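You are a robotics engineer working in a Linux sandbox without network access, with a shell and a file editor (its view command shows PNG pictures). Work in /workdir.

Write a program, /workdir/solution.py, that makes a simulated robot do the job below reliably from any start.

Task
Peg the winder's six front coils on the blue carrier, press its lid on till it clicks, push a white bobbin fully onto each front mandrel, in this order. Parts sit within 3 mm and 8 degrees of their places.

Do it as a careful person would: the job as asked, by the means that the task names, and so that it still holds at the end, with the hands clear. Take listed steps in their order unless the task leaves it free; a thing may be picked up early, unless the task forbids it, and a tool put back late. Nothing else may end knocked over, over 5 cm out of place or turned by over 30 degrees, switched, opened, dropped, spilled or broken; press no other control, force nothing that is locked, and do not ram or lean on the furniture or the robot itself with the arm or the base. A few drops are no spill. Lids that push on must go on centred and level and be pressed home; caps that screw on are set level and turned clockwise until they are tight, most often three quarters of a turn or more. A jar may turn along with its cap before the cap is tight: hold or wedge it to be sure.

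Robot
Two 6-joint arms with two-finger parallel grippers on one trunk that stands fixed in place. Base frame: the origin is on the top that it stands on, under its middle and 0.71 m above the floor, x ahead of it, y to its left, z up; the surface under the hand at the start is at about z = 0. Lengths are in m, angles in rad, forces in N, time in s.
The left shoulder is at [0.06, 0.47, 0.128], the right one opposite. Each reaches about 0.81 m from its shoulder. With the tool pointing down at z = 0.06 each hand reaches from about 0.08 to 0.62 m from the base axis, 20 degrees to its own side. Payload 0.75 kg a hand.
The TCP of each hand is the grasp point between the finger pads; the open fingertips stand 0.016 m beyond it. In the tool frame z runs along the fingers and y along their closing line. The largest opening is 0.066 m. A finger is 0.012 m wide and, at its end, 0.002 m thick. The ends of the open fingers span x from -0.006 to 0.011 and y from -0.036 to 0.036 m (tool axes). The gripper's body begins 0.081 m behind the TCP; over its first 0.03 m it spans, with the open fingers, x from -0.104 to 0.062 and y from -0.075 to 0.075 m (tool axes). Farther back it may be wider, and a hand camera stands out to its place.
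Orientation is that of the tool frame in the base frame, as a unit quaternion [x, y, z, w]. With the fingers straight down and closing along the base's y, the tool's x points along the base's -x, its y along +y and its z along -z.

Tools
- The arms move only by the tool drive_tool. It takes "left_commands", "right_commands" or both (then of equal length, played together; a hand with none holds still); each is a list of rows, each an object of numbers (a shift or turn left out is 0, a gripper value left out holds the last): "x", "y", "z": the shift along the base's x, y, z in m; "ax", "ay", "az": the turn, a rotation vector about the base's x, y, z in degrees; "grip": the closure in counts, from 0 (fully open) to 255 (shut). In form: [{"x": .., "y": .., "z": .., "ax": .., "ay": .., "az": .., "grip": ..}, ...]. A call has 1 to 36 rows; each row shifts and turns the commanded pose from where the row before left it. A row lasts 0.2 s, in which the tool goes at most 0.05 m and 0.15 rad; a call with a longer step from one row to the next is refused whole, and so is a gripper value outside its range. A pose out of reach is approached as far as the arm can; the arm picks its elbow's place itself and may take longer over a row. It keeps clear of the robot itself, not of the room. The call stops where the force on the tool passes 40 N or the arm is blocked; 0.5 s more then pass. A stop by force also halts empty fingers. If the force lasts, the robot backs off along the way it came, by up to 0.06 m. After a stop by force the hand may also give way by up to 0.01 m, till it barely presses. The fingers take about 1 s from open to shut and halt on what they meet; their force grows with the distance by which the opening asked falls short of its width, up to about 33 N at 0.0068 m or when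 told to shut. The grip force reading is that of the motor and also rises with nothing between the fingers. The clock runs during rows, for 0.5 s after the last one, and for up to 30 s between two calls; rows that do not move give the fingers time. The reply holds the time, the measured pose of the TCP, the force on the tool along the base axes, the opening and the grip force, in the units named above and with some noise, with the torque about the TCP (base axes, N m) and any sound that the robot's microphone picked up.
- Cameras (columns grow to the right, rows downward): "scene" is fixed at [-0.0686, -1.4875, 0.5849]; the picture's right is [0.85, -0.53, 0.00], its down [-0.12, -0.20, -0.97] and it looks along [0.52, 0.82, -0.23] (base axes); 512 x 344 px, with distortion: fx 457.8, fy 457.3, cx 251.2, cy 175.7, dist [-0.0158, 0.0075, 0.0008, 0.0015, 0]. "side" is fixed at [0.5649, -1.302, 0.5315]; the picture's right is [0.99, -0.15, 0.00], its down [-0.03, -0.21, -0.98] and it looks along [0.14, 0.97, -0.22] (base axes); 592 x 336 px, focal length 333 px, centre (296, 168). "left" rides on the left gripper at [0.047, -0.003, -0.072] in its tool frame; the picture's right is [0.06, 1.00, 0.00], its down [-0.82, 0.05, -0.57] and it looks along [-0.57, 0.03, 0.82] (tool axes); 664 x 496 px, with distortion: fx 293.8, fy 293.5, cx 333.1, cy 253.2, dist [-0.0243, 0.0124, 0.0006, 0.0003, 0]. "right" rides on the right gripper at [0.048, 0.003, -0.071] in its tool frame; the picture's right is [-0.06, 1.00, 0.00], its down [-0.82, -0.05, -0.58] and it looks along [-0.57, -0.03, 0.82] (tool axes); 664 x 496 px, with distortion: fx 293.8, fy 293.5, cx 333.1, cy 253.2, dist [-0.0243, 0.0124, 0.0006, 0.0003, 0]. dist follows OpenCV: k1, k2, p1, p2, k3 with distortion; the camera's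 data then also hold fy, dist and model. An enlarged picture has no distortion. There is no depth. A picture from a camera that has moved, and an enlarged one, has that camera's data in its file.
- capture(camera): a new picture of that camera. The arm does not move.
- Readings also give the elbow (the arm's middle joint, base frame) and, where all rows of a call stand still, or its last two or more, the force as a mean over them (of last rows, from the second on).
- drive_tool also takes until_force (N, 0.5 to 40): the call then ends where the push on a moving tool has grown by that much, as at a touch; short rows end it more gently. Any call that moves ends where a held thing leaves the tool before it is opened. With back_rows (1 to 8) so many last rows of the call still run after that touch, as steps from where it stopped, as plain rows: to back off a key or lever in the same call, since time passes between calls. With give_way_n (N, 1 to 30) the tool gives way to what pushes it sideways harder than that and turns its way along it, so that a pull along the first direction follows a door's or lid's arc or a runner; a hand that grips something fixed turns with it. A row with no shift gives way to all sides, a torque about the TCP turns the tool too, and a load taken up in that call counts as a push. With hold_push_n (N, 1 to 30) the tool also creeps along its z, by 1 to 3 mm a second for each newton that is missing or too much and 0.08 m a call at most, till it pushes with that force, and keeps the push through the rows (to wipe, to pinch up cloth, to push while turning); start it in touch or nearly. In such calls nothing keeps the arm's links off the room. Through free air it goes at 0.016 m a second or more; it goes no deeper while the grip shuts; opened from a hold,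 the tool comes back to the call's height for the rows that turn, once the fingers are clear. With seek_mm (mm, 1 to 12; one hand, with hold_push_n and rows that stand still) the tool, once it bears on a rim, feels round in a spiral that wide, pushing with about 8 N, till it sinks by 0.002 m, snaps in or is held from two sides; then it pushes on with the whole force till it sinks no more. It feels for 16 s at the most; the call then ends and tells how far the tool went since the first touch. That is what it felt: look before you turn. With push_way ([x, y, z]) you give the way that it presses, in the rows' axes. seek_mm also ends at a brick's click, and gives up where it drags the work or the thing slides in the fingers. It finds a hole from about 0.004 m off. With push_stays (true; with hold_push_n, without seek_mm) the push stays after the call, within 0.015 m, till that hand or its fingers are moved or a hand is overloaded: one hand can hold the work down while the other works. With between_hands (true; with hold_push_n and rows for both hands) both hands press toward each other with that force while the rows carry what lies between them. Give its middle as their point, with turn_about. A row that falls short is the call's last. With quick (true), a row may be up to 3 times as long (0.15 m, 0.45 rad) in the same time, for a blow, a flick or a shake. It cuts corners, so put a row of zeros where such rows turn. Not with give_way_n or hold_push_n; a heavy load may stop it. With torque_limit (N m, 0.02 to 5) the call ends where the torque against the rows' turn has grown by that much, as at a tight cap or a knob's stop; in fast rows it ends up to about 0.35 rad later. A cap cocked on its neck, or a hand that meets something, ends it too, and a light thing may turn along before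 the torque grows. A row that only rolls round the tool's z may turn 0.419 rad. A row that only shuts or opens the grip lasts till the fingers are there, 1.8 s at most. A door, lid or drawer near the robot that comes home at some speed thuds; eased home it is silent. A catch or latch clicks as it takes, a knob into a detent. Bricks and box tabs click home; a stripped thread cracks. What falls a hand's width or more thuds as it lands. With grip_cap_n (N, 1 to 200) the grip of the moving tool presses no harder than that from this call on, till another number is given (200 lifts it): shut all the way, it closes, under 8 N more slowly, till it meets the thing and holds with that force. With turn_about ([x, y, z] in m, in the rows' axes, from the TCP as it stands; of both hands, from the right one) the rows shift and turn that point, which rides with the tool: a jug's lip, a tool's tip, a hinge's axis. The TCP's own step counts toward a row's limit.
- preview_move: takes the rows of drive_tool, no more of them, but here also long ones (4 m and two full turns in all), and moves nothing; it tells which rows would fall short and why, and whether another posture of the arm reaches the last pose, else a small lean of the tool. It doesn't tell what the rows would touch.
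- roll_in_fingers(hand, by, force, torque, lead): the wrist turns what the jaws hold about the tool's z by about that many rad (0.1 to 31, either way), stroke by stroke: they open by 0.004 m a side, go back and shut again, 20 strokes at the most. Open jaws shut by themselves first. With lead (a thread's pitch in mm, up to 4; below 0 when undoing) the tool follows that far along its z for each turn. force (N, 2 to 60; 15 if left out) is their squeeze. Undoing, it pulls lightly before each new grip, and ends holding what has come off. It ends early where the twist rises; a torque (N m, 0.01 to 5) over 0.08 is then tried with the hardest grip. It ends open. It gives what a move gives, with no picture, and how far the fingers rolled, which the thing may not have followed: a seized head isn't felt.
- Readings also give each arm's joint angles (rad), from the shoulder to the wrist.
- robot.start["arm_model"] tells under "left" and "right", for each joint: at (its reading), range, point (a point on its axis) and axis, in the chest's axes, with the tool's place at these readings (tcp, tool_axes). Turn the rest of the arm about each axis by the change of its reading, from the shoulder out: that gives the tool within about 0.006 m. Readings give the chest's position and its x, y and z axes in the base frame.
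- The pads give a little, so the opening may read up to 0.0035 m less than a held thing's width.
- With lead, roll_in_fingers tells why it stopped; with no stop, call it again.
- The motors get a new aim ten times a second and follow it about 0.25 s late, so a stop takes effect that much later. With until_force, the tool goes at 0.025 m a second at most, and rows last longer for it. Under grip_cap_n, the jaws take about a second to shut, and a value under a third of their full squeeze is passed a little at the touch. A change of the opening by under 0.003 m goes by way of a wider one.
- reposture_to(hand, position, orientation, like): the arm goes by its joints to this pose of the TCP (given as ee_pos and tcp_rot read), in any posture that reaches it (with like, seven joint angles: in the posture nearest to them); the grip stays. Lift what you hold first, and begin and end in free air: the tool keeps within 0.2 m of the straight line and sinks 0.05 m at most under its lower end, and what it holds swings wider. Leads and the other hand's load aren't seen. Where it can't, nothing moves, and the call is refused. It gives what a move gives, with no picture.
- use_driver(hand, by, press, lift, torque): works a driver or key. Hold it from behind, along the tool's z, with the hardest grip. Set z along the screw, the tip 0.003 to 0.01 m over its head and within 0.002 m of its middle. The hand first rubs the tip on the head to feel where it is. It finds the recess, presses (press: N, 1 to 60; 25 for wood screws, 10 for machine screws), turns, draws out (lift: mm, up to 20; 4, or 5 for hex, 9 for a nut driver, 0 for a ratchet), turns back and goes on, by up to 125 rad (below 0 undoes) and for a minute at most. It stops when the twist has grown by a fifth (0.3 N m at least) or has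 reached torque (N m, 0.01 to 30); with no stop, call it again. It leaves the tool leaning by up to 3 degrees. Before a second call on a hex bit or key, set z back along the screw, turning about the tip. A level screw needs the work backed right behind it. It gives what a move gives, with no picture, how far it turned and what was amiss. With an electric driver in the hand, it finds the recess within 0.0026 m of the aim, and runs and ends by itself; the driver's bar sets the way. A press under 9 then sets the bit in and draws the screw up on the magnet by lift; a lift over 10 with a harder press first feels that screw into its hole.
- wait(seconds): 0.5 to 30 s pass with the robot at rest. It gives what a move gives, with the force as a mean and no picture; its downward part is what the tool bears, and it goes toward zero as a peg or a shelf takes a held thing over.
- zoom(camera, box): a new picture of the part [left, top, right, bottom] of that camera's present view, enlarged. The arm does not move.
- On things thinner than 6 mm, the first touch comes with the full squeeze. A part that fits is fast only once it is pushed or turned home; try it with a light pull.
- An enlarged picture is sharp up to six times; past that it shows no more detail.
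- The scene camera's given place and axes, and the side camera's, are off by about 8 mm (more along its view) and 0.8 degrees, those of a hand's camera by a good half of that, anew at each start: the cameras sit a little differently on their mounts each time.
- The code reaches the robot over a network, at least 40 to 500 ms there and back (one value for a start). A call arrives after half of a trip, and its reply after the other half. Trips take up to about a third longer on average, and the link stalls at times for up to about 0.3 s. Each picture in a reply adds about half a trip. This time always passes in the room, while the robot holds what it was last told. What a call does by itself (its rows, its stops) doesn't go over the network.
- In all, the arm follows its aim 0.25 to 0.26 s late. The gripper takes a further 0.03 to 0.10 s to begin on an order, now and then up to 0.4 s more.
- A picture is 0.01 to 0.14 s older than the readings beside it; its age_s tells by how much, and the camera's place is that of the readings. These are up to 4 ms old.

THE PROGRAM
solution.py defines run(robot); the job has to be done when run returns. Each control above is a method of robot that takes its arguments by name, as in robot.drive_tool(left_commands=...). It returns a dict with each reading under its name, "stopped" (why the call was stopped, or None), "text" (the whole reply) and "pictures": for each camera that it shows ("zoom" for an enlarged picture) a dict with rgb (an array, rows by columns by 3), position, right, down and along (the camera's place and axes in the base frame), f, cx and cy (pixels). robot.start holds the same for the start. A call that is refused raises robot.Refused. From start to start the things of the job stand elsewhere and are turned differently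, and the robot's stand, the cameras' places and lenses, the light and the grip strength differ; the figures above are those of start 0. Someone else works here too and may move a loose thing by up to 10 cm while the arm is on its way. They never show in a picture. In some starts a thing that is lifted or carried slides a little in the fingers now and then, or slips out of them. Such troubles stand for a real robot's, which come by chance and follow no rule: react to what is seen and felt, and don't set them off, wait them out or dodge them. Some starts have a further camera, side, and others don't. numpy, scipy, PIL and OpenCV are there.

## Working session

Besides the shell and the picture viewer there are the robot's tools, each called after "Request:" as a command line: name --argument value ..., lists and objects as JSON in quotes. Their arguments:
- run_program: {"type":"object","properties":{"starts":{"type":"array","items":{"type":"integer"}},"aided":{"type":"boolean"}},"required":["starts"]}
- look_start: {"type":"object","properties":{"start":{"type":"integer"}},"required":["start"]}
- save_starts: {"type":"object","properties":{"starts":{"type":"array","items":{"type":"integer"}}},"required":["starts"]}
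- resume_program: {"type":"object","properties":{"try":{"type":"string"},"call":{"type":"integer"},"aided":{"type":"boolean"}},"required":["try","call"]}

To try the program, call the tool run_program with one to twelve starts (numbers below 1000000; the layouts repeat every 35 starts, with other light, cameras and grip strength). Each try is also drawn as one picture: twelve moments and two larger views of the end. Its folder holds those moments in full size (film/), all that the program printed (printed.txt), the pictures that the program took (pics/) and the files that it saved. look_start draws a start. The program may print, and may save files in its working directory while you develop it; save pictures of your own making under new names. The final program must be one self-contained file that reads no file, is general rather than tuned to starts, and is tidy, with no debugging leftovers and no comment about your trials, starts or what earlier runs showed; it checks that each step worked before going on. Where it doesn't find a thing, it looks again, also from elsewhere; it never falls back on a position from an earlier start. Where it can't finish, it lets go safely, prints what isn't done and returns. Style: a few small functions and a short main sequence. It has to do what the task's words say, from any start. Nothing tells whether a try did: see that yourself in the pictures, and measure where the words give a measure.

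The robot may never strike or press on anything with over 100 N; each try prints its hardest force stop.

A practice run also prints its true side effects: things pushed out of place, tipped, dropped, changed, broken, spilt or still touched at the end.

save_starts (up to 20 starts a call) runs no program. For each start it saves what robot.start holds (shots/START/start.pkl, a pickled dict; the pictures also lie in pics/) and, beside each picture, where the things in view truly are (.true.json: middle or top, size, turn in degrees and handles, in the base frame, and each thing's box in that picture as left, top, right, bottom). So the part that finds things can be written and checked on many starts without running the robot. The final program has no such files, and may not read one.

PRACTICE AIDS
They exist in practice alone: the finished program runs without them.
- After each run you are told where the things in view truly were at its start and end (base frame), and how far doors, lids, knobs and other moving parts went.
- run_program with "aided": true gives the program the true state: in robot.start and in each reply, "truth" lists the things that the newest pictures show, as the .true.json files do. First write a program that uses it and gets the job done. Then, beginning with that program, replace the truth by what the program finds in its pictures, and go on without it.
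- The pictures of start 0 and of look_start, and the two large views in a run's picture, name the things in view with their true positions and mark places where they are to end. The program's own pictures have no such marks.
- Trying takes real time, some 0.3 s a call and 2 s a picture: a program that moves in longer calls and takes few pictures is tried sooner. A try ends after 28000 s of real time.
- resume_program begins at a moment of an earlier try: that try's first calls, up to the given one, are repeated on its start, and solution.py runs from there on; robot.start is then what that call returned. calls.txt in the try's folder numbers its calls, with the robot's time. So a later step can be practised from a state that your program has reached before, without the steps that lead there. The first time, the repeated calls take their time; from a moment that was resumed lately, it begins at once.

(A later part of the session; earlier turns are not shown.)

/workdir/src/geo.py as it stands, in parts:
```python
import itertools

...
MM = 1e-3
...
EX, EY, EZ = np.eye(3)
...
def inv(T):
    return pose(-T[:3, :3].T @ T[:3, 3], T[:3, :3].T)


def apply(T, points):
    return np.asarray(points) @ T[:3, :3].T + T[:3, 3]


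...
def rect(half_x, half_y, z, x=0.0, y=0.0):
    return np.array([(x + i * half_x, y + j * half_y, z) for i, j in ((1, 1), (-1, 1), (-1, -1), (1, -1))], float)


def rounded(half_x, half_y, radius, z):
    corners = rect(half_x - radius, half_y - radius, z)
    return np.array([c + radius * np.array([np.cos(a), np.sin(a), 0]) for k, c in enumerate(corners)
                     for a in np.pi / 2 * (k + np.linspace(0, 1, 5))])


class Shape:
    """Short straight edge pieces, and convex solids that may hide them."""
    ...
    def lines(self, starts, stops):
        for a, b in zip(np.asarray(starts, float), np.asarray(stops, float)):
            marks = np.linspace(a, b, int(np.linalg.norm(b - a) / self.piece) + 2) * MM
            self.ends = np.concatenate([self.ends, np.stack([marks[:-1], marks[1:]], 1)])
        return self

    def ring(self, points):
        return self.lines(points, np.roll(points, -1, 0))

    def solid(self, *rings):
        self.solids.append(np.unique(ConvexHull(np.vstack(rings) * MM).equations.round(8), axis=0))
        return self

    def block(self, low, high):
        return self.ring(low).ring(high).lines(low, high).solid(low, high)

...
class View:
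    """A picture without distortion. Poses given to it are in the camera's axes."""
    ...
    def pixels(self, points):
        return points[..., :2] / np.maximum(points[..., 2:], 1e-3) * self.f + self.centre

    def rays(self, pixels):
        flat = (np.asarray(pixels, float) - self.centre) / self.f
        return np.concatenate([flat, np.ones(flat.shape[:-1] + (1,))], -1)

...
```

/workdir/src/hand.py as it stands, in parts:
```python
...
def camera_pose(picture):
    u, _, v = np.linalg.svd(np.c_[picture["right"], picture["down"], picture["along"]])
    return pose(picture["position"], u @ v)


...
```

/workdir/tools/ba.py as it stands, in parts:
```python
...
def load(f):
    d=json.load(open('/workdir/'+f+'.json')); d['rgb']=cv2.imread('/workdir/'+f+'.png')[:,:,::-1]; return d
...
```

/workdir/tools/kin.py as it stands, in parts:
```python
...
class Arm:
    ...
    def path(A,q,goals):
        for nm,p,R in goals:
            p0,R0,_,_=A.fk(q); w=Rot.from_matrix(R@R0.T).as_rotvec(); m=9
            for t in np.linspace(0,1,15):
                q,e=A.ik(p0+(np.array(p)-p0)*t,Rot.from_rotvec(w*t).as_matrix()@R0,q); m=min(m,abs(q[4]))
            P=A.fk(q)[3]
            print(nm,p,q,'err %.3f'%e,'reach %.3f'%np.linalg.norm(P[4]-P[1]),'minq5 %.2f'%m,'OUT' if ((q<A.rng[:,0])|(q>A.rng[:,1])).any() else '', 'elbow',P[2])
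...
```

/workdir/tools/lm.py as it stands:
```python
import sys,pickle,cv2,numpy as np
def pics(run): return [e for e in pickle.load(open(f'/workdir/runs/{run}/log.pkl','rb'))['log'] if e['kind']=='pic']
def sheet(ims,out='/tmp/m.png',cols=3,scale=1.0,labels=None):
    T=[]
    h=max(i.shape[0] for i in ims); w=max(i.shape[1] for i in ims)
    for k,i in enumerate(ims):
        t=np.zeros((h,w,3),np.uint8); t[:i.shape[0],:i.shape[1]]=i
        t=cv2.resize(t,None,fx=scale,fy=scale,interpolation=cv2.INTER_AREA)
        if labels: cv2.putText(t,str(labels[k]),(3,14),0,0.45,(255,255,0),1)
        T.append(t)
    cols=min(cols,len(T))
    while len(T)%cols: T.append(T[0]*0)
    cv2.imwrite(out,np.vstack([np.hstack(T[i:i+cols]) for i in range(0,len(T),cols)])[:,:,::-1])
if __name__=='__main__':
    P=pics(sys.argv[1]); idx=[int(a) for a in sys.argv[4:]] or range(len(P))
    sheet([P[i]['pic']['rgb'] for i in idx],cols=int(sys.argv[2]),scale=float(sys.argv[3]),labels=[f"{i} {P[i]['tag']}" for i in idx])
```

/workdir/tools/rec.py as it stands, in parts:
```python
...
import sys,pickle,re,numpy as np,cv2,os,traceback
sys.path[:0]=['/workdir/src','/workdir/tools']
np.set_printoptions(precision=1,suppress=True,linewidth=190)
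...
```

View /tmp/m.png

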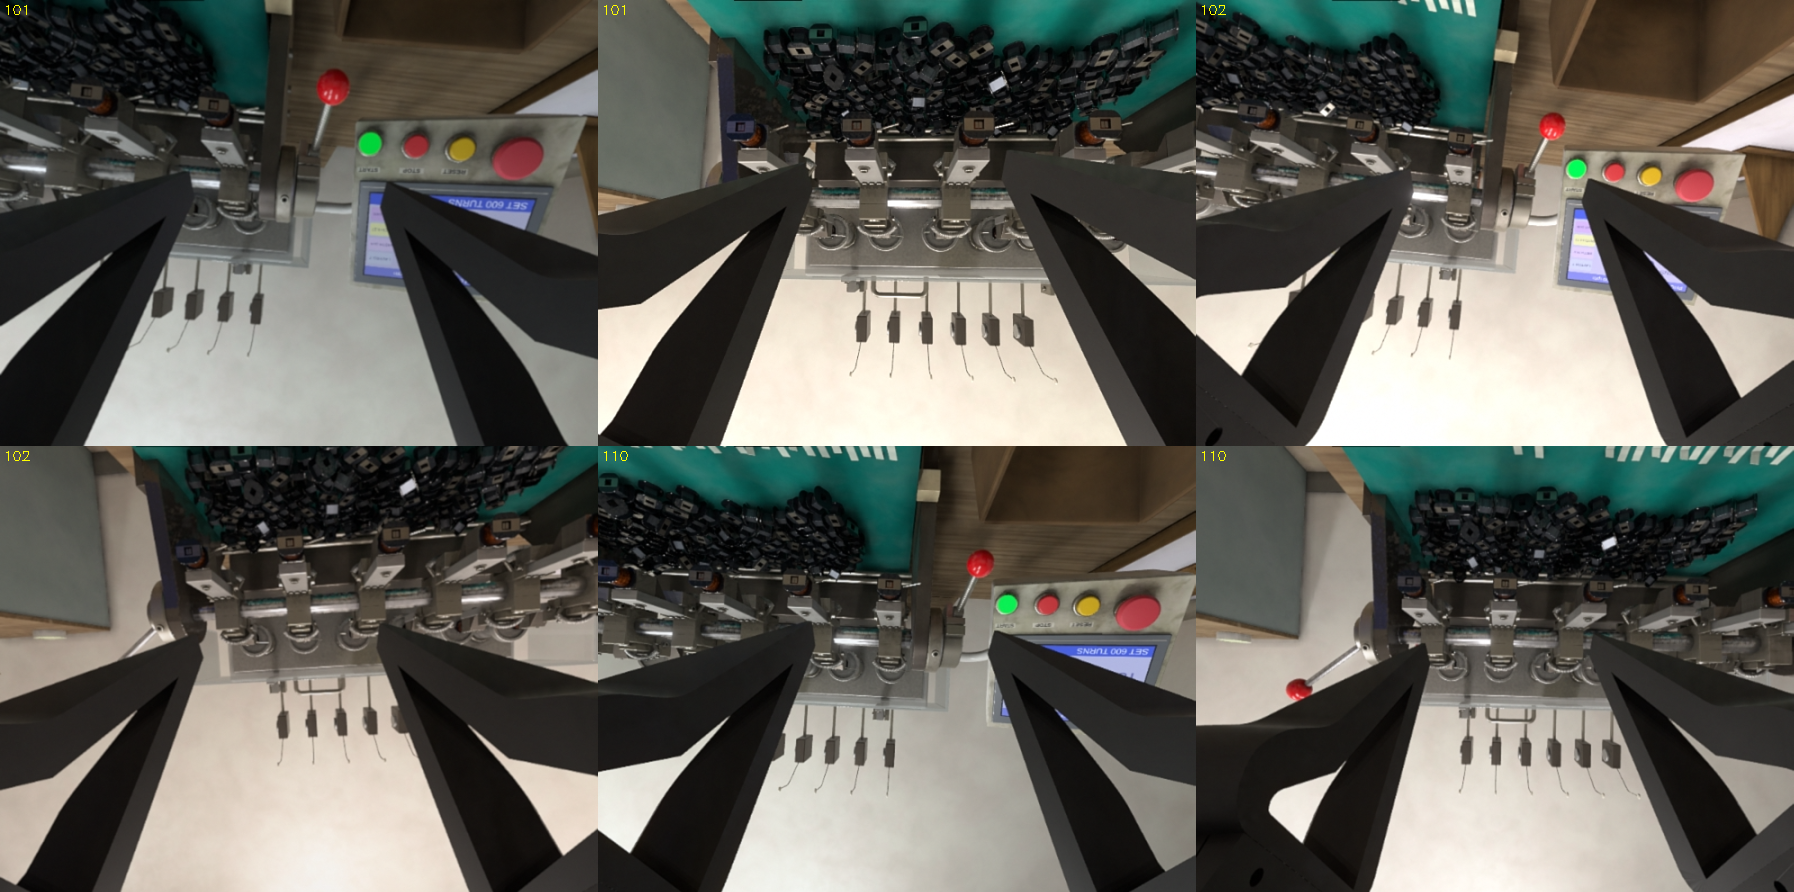

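```bash
cd /workdir; cat > /tmp/t.py <<'EOF'
import sys; sys.path.insert(0,'/workdir/tools')
from rec import *
from hand import *
from lm import pics,sheet
np.set_printoptions(precision=3)
ims=[]
for s in (100,101,102,104):
  row=[]
  for k in (0,2):
    e=pics(f'017_start{s}')[k]; v=View(e['pic']); C=camera_pose(e['pic'])
    gx,gy=np.meshgrid(np.arange(.42,.02,-.001),np.arange(.40,-.56,-.001),indexing='ij')
    px=v.pixels(apply(inv(C),np.stack([gx,gy,gx*0],-1))).astype(np.float32)
    im=cv2.remap(v.rgb,px,None,cv2.INTER_LINEAR)
    for x in np.arange(.1,.41,.1): cv2.line(im,(0,int((.42-x)*1e3)),(960,int((.42-x)*1e3)),(255,255,0),1)
    for y in np.arange(-.5,.41,.1): cv2.line(im,(int((.4-y)*1e3),0),(int((.4-y)*1e3),400),(255,255,0),1); cv2.putText(im,'%.1f'%y,(int((.4-y)*1e3),395),0,.4,(0,255,0))
    ims.append(im)
    if s==100 and k==0:
        for a,b in (((419,92),(424,160)),((589,92),(642,161))):
            r=[C[:3,:3]@v.rays(p) for p in (a,b)]; o=C[:3,3]; p0=o-r[0]*o[2]/r[0][2]; t=(p0[0]-o[0])/r[1][0]; print(p0,o+r[1]*t)
sheet(ims,cols=2,scale=.95)
EOF
python3 /tmp/t.py
```

```text
[0.231 0.24  0.   ] [0.231 0.21  0.156]
[0.22  0.429 0.   ] [0.22  0.363 0.162]
```

View /tmp/m.png

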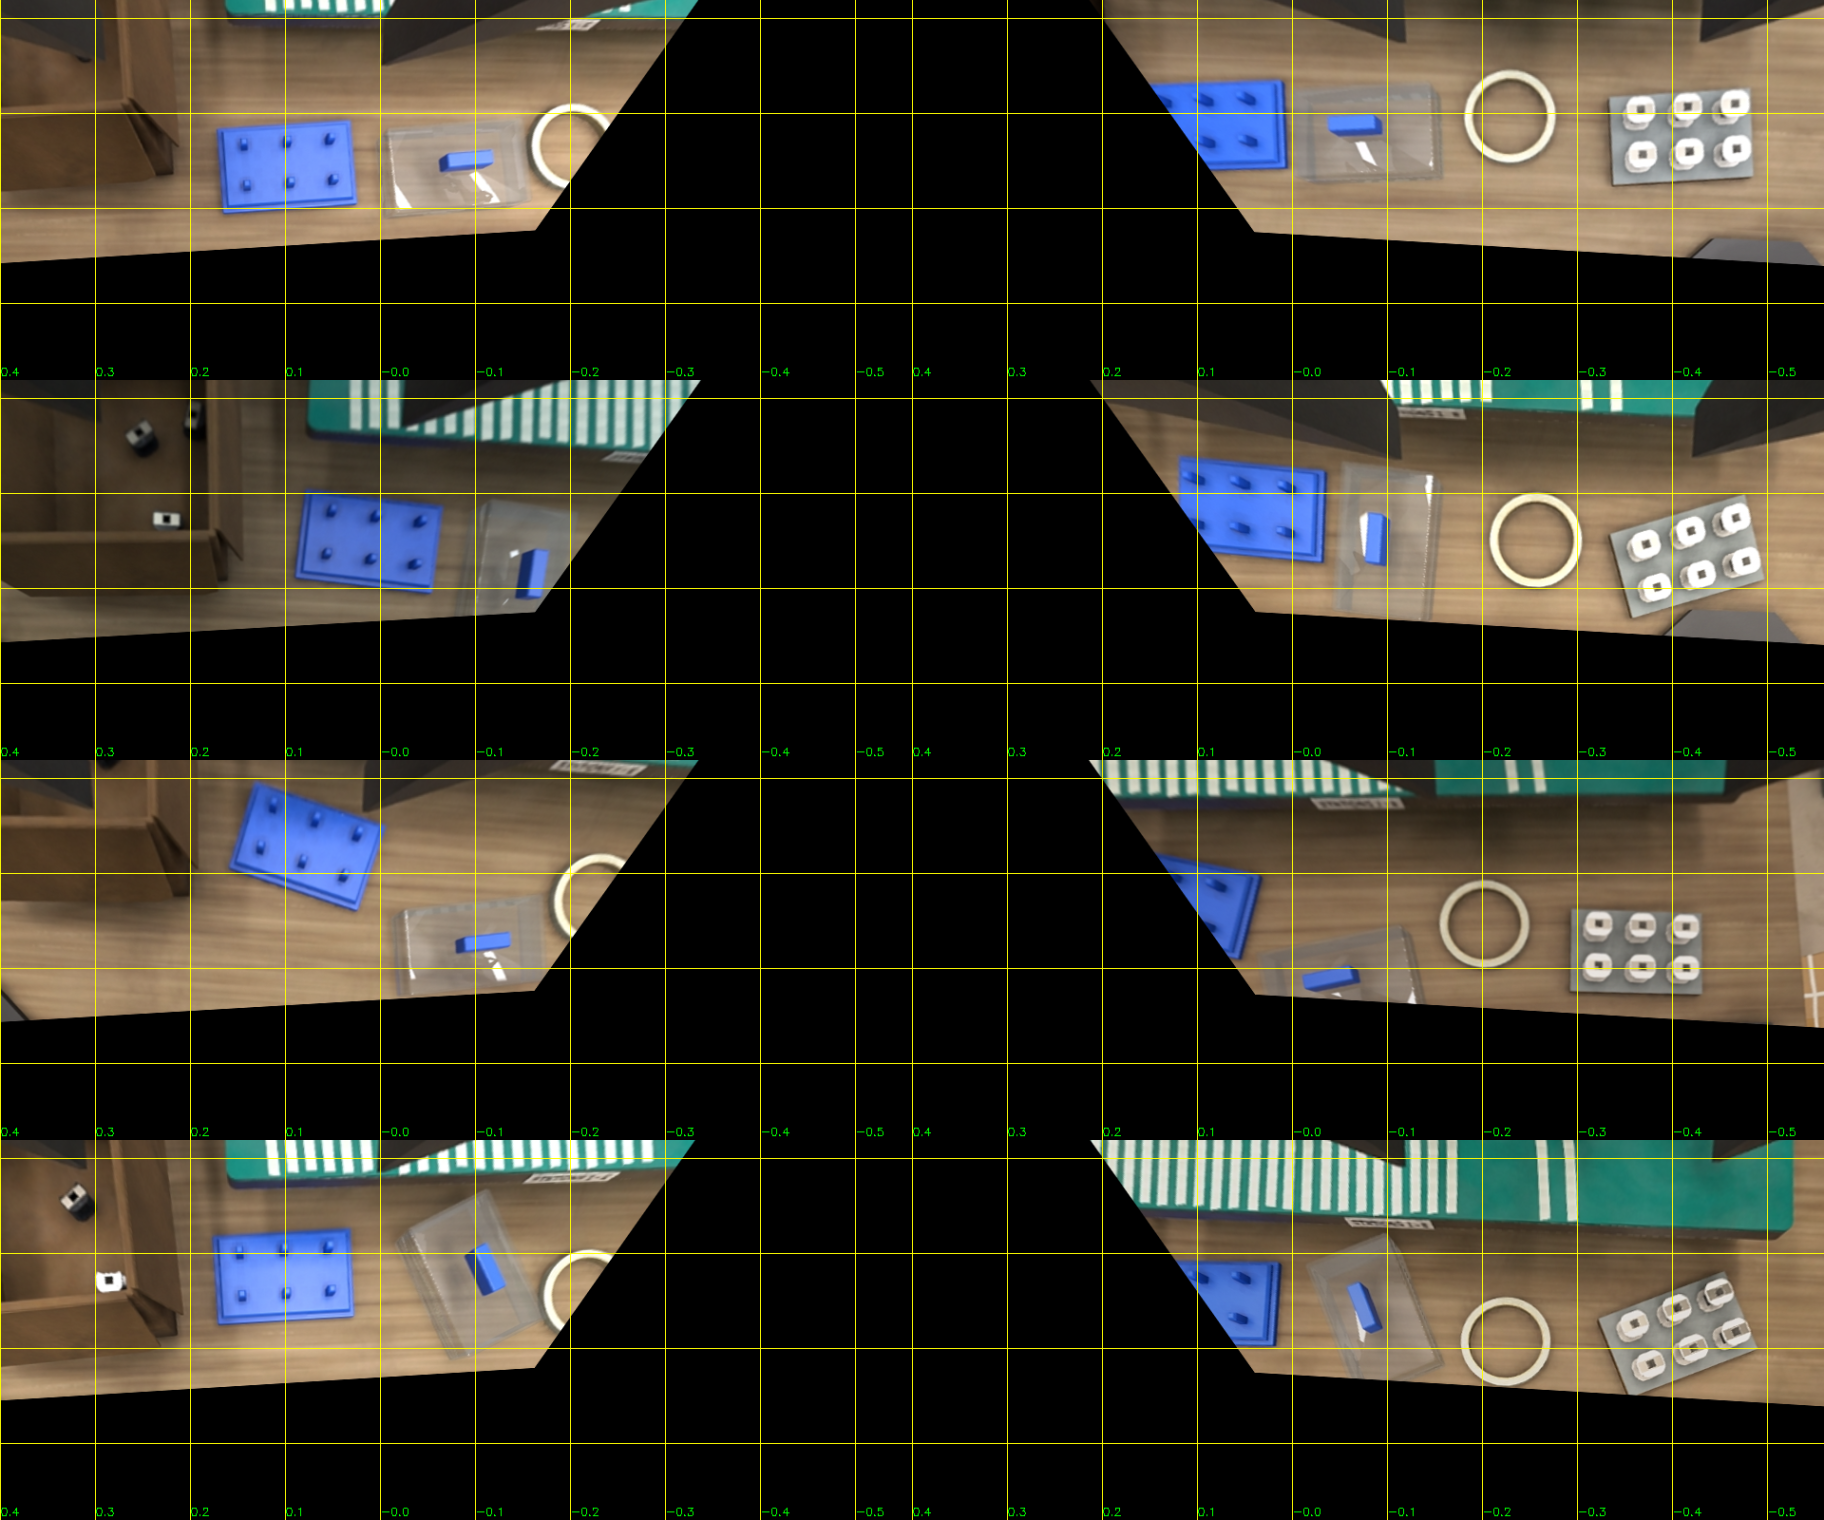

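```bash
cd /workdir
python3 - <<'EOF'
import json,glob,numpy as np
out=[]
for s in range(35):
    T={}
    for f in glob.glob(f'shots/{s}/pics/*.true.json'):
        d=json.load(open(f)); th=d['things'] if isinstance(d,dict) else d
        for t in th: T[(t['name'],tuple(t['centre']))]=t
    X=min([t['centre'][0] for t in T.values() if t['name']=='wound coil'])
    B=sorted([t for t in T.values() if t['name']=='white bobbin'],key=lambda t:-t['centre'][1])
    b=[t for t in T.values() if t['name']=='white bobbin']; psi=np.radians(b[1]['yaw']+90); p=np.array(b[0]['centre'][:2]); d=np.array([np.sin(psi),-np.cos(psi)])*.044
    xs=[(p+k*d)[0] for k in range(3)]; e=29*abs(np.cos(psi))+47.6*abs(np.sin(psi))
    L=[t for t in T.values() if 'lid' in t['name']][0]; C=[t for t in T.values() if 'blue' in t['name']][0]
    print(s,'psi %4.0f'%np.degrees(psi),'c-e',[int((X-.098-x)*1e3-e) for x in xs],'lid c',int((X-.098-L['centre'][0])*1e3),int(L['yaw']+90),'car c',int((X-.098-C['centre'][0])*1e3),end=' | ' if s%2==0 else '\n')
EOF
```

```text
0 psi   -1 c-e [10, 10, 11] lid c 67 -11 car c 65 | 1 psi   32 c-e [41, 17, -5] lid c 64 13 car c 77
2 psi  -15 c-e [14, 26, 37] lid c 53 -25 car c 108 | 3 psi  -11 c-e [10, 18, 27] lid c 33 -6 car c 99
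4 psi    3 c-e [46, 44, 41] lid c 90 0 car c 34 | 5 psi  -29 c-e [-5, 15, 37] lid c 78 66 car c 42
6 psi   29 c-e [50, 29, 7] lid c 67 -4 car c 38 | 7 psi  -18 c-e [10, 24, 37] lid c 91 3 car c 84
8 psi  -16 c-e [25, 37, 49] lid c 81 -4 car c 128 | 9 psi   -6 c-e [57, 61, 66] lid c 81 0 car c 67
10 psi  -29 c-e [-2, 18, 40] lid c 68 8 car c 57 | 11 psi    3 c-e [5, 3, 0] lid c 78 -2 car c 37
12 psi  -20 c-e [-20, -5, 9] lid c 92 -11 car c 124 | 13 psi   16 c-e [30, 17, 5] lid c 37 7 car c 91
14 psi   -4 c-e [60, 63, 66] lid c 79 0 car c 110 | 15 psi   22 c-e [30, 13, -2] lid c 75 5 car c 30
16 psi   -3 c-e [10, 12, 15] lid c 68 178 car c 96 | 17 psi  -11 c-e [16, 24, 33] lid c 113 -7 car c 109
18 psi  -23 c-e [-3, 13, 31] lid c 97 1 car c 105 | 19 psi   14 c-e [49, 38, 28] lid c 73 6 car c 91
20 psi   -7 c-e [26, 31, 37] lid c 110 -8 car c 89 | 21 psi   19 c-e [30, 15, 1] lid c 73 9 car c 69
22 psi   18 c-e [19, 6, -7] lid c 112 -12 car c 59 | 23 psi    2 c-e [11, 9, 8] lid c 108 13 car c 135
24 psi   15 c-e [30, 19, 7] lid c 77 -3 car c 51 | 25 psi   30 c-e [33, 11, -10] lid c 47 -7 car c 110
26 psi   -9 c-e [5, 12, 19] lid c 59 6 car c 108 | 27 psi  -15 c-e [20, 32, 43] lid c 57 -1 car c 57
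28 psi   21 c-e [35, 20, 4] lid c 103 8 car c 131 | 29 psi  -25 c-e [18, 37, 55] lid c 125 -1 car c 62
30 psi    6 c-e [38, 33, 28] lid c 100 5 car c 93 | 31 psi   18 c-e [36, 23, 9] lid c 87 265 car c 54
32 psi   -3 c-e [53, 55, 58] lid c 134 10 car c 43 | 33 psi    3 c-e [35, 33, 30] lid c 91 -3 car c 113
34 psi   23 c-e [12, -4, -21] lid c 57 -65 car c 45 | 
```

```bash
cd /workdir; cp -r src old/src_ctx2; cat > src/models.py <<'EOF'
from geo import *


# ---------------------------------------------------------------- the things
# Each has its origin amid its top or outer face, z into it and y along its length.

def part_shape():
    """A coil or bobbin."""
    face = rounded(12, 13, 8.5, 0)
    shape = Shape(3.1).ring(face).solid(face, face + EZ).ring(face + 18 * EZ)
    return shape.ring(rect(5.35, 11.9, -0.06)).ring(rect(4.2, 4.2, -0.06)).solid(rect(5, 5, 1), rect(5, 5, 18))


def carrier_shape():
    """Its origin is level with the tops of the pegged coils."""
    shape = Shape(5).ring(rect(44.3, 70.3, 25.7)).ring(rect(45, 71, 29.5)).solid(rect(45, 71, 30), rect(44.5, 70.5, 25.7))
    deck = rect(39.8, 65.6, 25), rect(39.8, 65.6, 22), rect(38.3, 64, 19)
    shape.ring(deck[0]).ring(deck[1]).ring(deck[2]).solid(*deck)
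    for x, y in PEGS:
        neck, tip = rect(3.7, 3.7, 6.5, x, y), rect(2.45, 2.45, 4, x, y)
        shape.block(rect(3.7, 3.7, 19, x, y), neck).ring(tip).solid(neck, tip)
    return shape


def mandrel_shape():
    """A bare mandrel on its holder, in the axes of a part that sits on it."""
    tip, neck, foot = rect(2.65, 2.65, 4), rect(3.93, 3.93, 6.5), rect(3.93, 3.93, 19)
    return Shape(2.5).ring(rect(11.7, 12, 19.3, 0.3)).ring(tip).ring(neck).lines(neck, foot).solid(tip, neck, foot)


def lid_shape():
    return Shape(3).block(rect(6, 20, 0), rect(6, 20, 14))


def finger_shape(width):
    """The edges of both fingers: origin between their tips, in the tool's axes."""
    shape = Shape(3)
    for side in np.array([(1, 1, 1), (1, -1, 1)]):
        half = width / MM / 2 - 0.12
        near, far, outer = np.array([(4.78, half, 0), (-4.78, half, 0), (4.78, half + 2.8, 0)])
        shape.lines(np.array([near, far, outer]) * side,
                    np.array([far, far + (-8.8, 2.4, -25), outer + (5.35, 9.7, -25)]) * side)
    return shape


def finger_blocks(width):
    """The room that the fingers take up."""
    shape = Shape(3)
    for side in np.array([(1, 1, 1), (1, -1, 1)]):
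        half = width / MM / 2
        shape.solid(rect(4.8, 1.4, 0, 0, half + 1.4) * side, rect(22, 11, -50, 0, half + 12) * side)
    return shape


def blue(r, g, b):
    return (b > 1.3 * g + 8) & (b > 1.6 * r)


def white(r, g, b):
    return (b > 1.75 * np.median(b[b > 0])) & (r > 0.7 * b)


def green(r, g, b):
    return (g > 1.7 * r + 10) & (g > 0.9 * b)


Kind = namedtuple("Kind", "name shape span width height colour blob")
PEGS = [(x, y) for x in (21, -21) for y in (44, 0, -44)]
PART, PART_ROOM = part_shape(), Shape(3).solid(rounded(12, 13, 8.5, 0), rounded(12, 13, 8.5, 19))
COIL = Kind("coil", PART, span=0.035, width=0.026, height=0.019, colour=None, blob=0.02)
BOBBIN = Kind("bobbin", PART, span=0.035, width=0.026, height=0.026, colour=white, blob=0.022)
CARRIER = Kind("carrier", carrier_shape(), span=0.11, width=0.0074, height=0.03, colour=blue, blob=0.06)
LID = Kind("lid", lid_shape(), span=0.1, width=0.04, height=0.047, colour=blue, blob=0.012)
MANDREL = Kind("mandrel", mandrel_shape(), span=0.04, width=0, height=0, colour=None, blob=0)
EOF
sed -i 's/^import itertools$/from collections import namedtuple/' src/geo.py
cat > /tmp/t.py <<'EOF'
import sys; sys.path.insert(0,'/workdir/tools')
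from rec import *
from hand import *
from lm import pics,sheet
ims=[]
for s in (101,102,104,108,110,112):
    e=pics(f'017_start{s}')[2]; v=View(e['pic']); C=camera_pose(e['pic'])
    gx,gy=np.meshgrid(np.arange(.42,.12,-.002),np.arange(.14,-.56,-.002),indexing='ij')
    px=v.pixels(apply(inv(C),np.stack([gx,gy,gx*0+.026],-1))).astype(np.float32)
    im=cv2.remap(v.rgb,px,None,cv2.INTER_LINEAR); ch=np.moveaxis(im.astype(float),2,0)
    w=cv2.blur(white(*ch).astype(np.float32),(11,11))
    m=np.dstack([white(*ch),green(*ch),blue(*ch)]).astype(np.uint8)*255
    ims+=[im,m,np.dstack([w*255,(w>.55)*255,w*255]).astype(np.uint8)]
sheet(ims,cols=3,scale=1.6)
EOF
python3 /tmp/t.py
```

```text
(no output)
```

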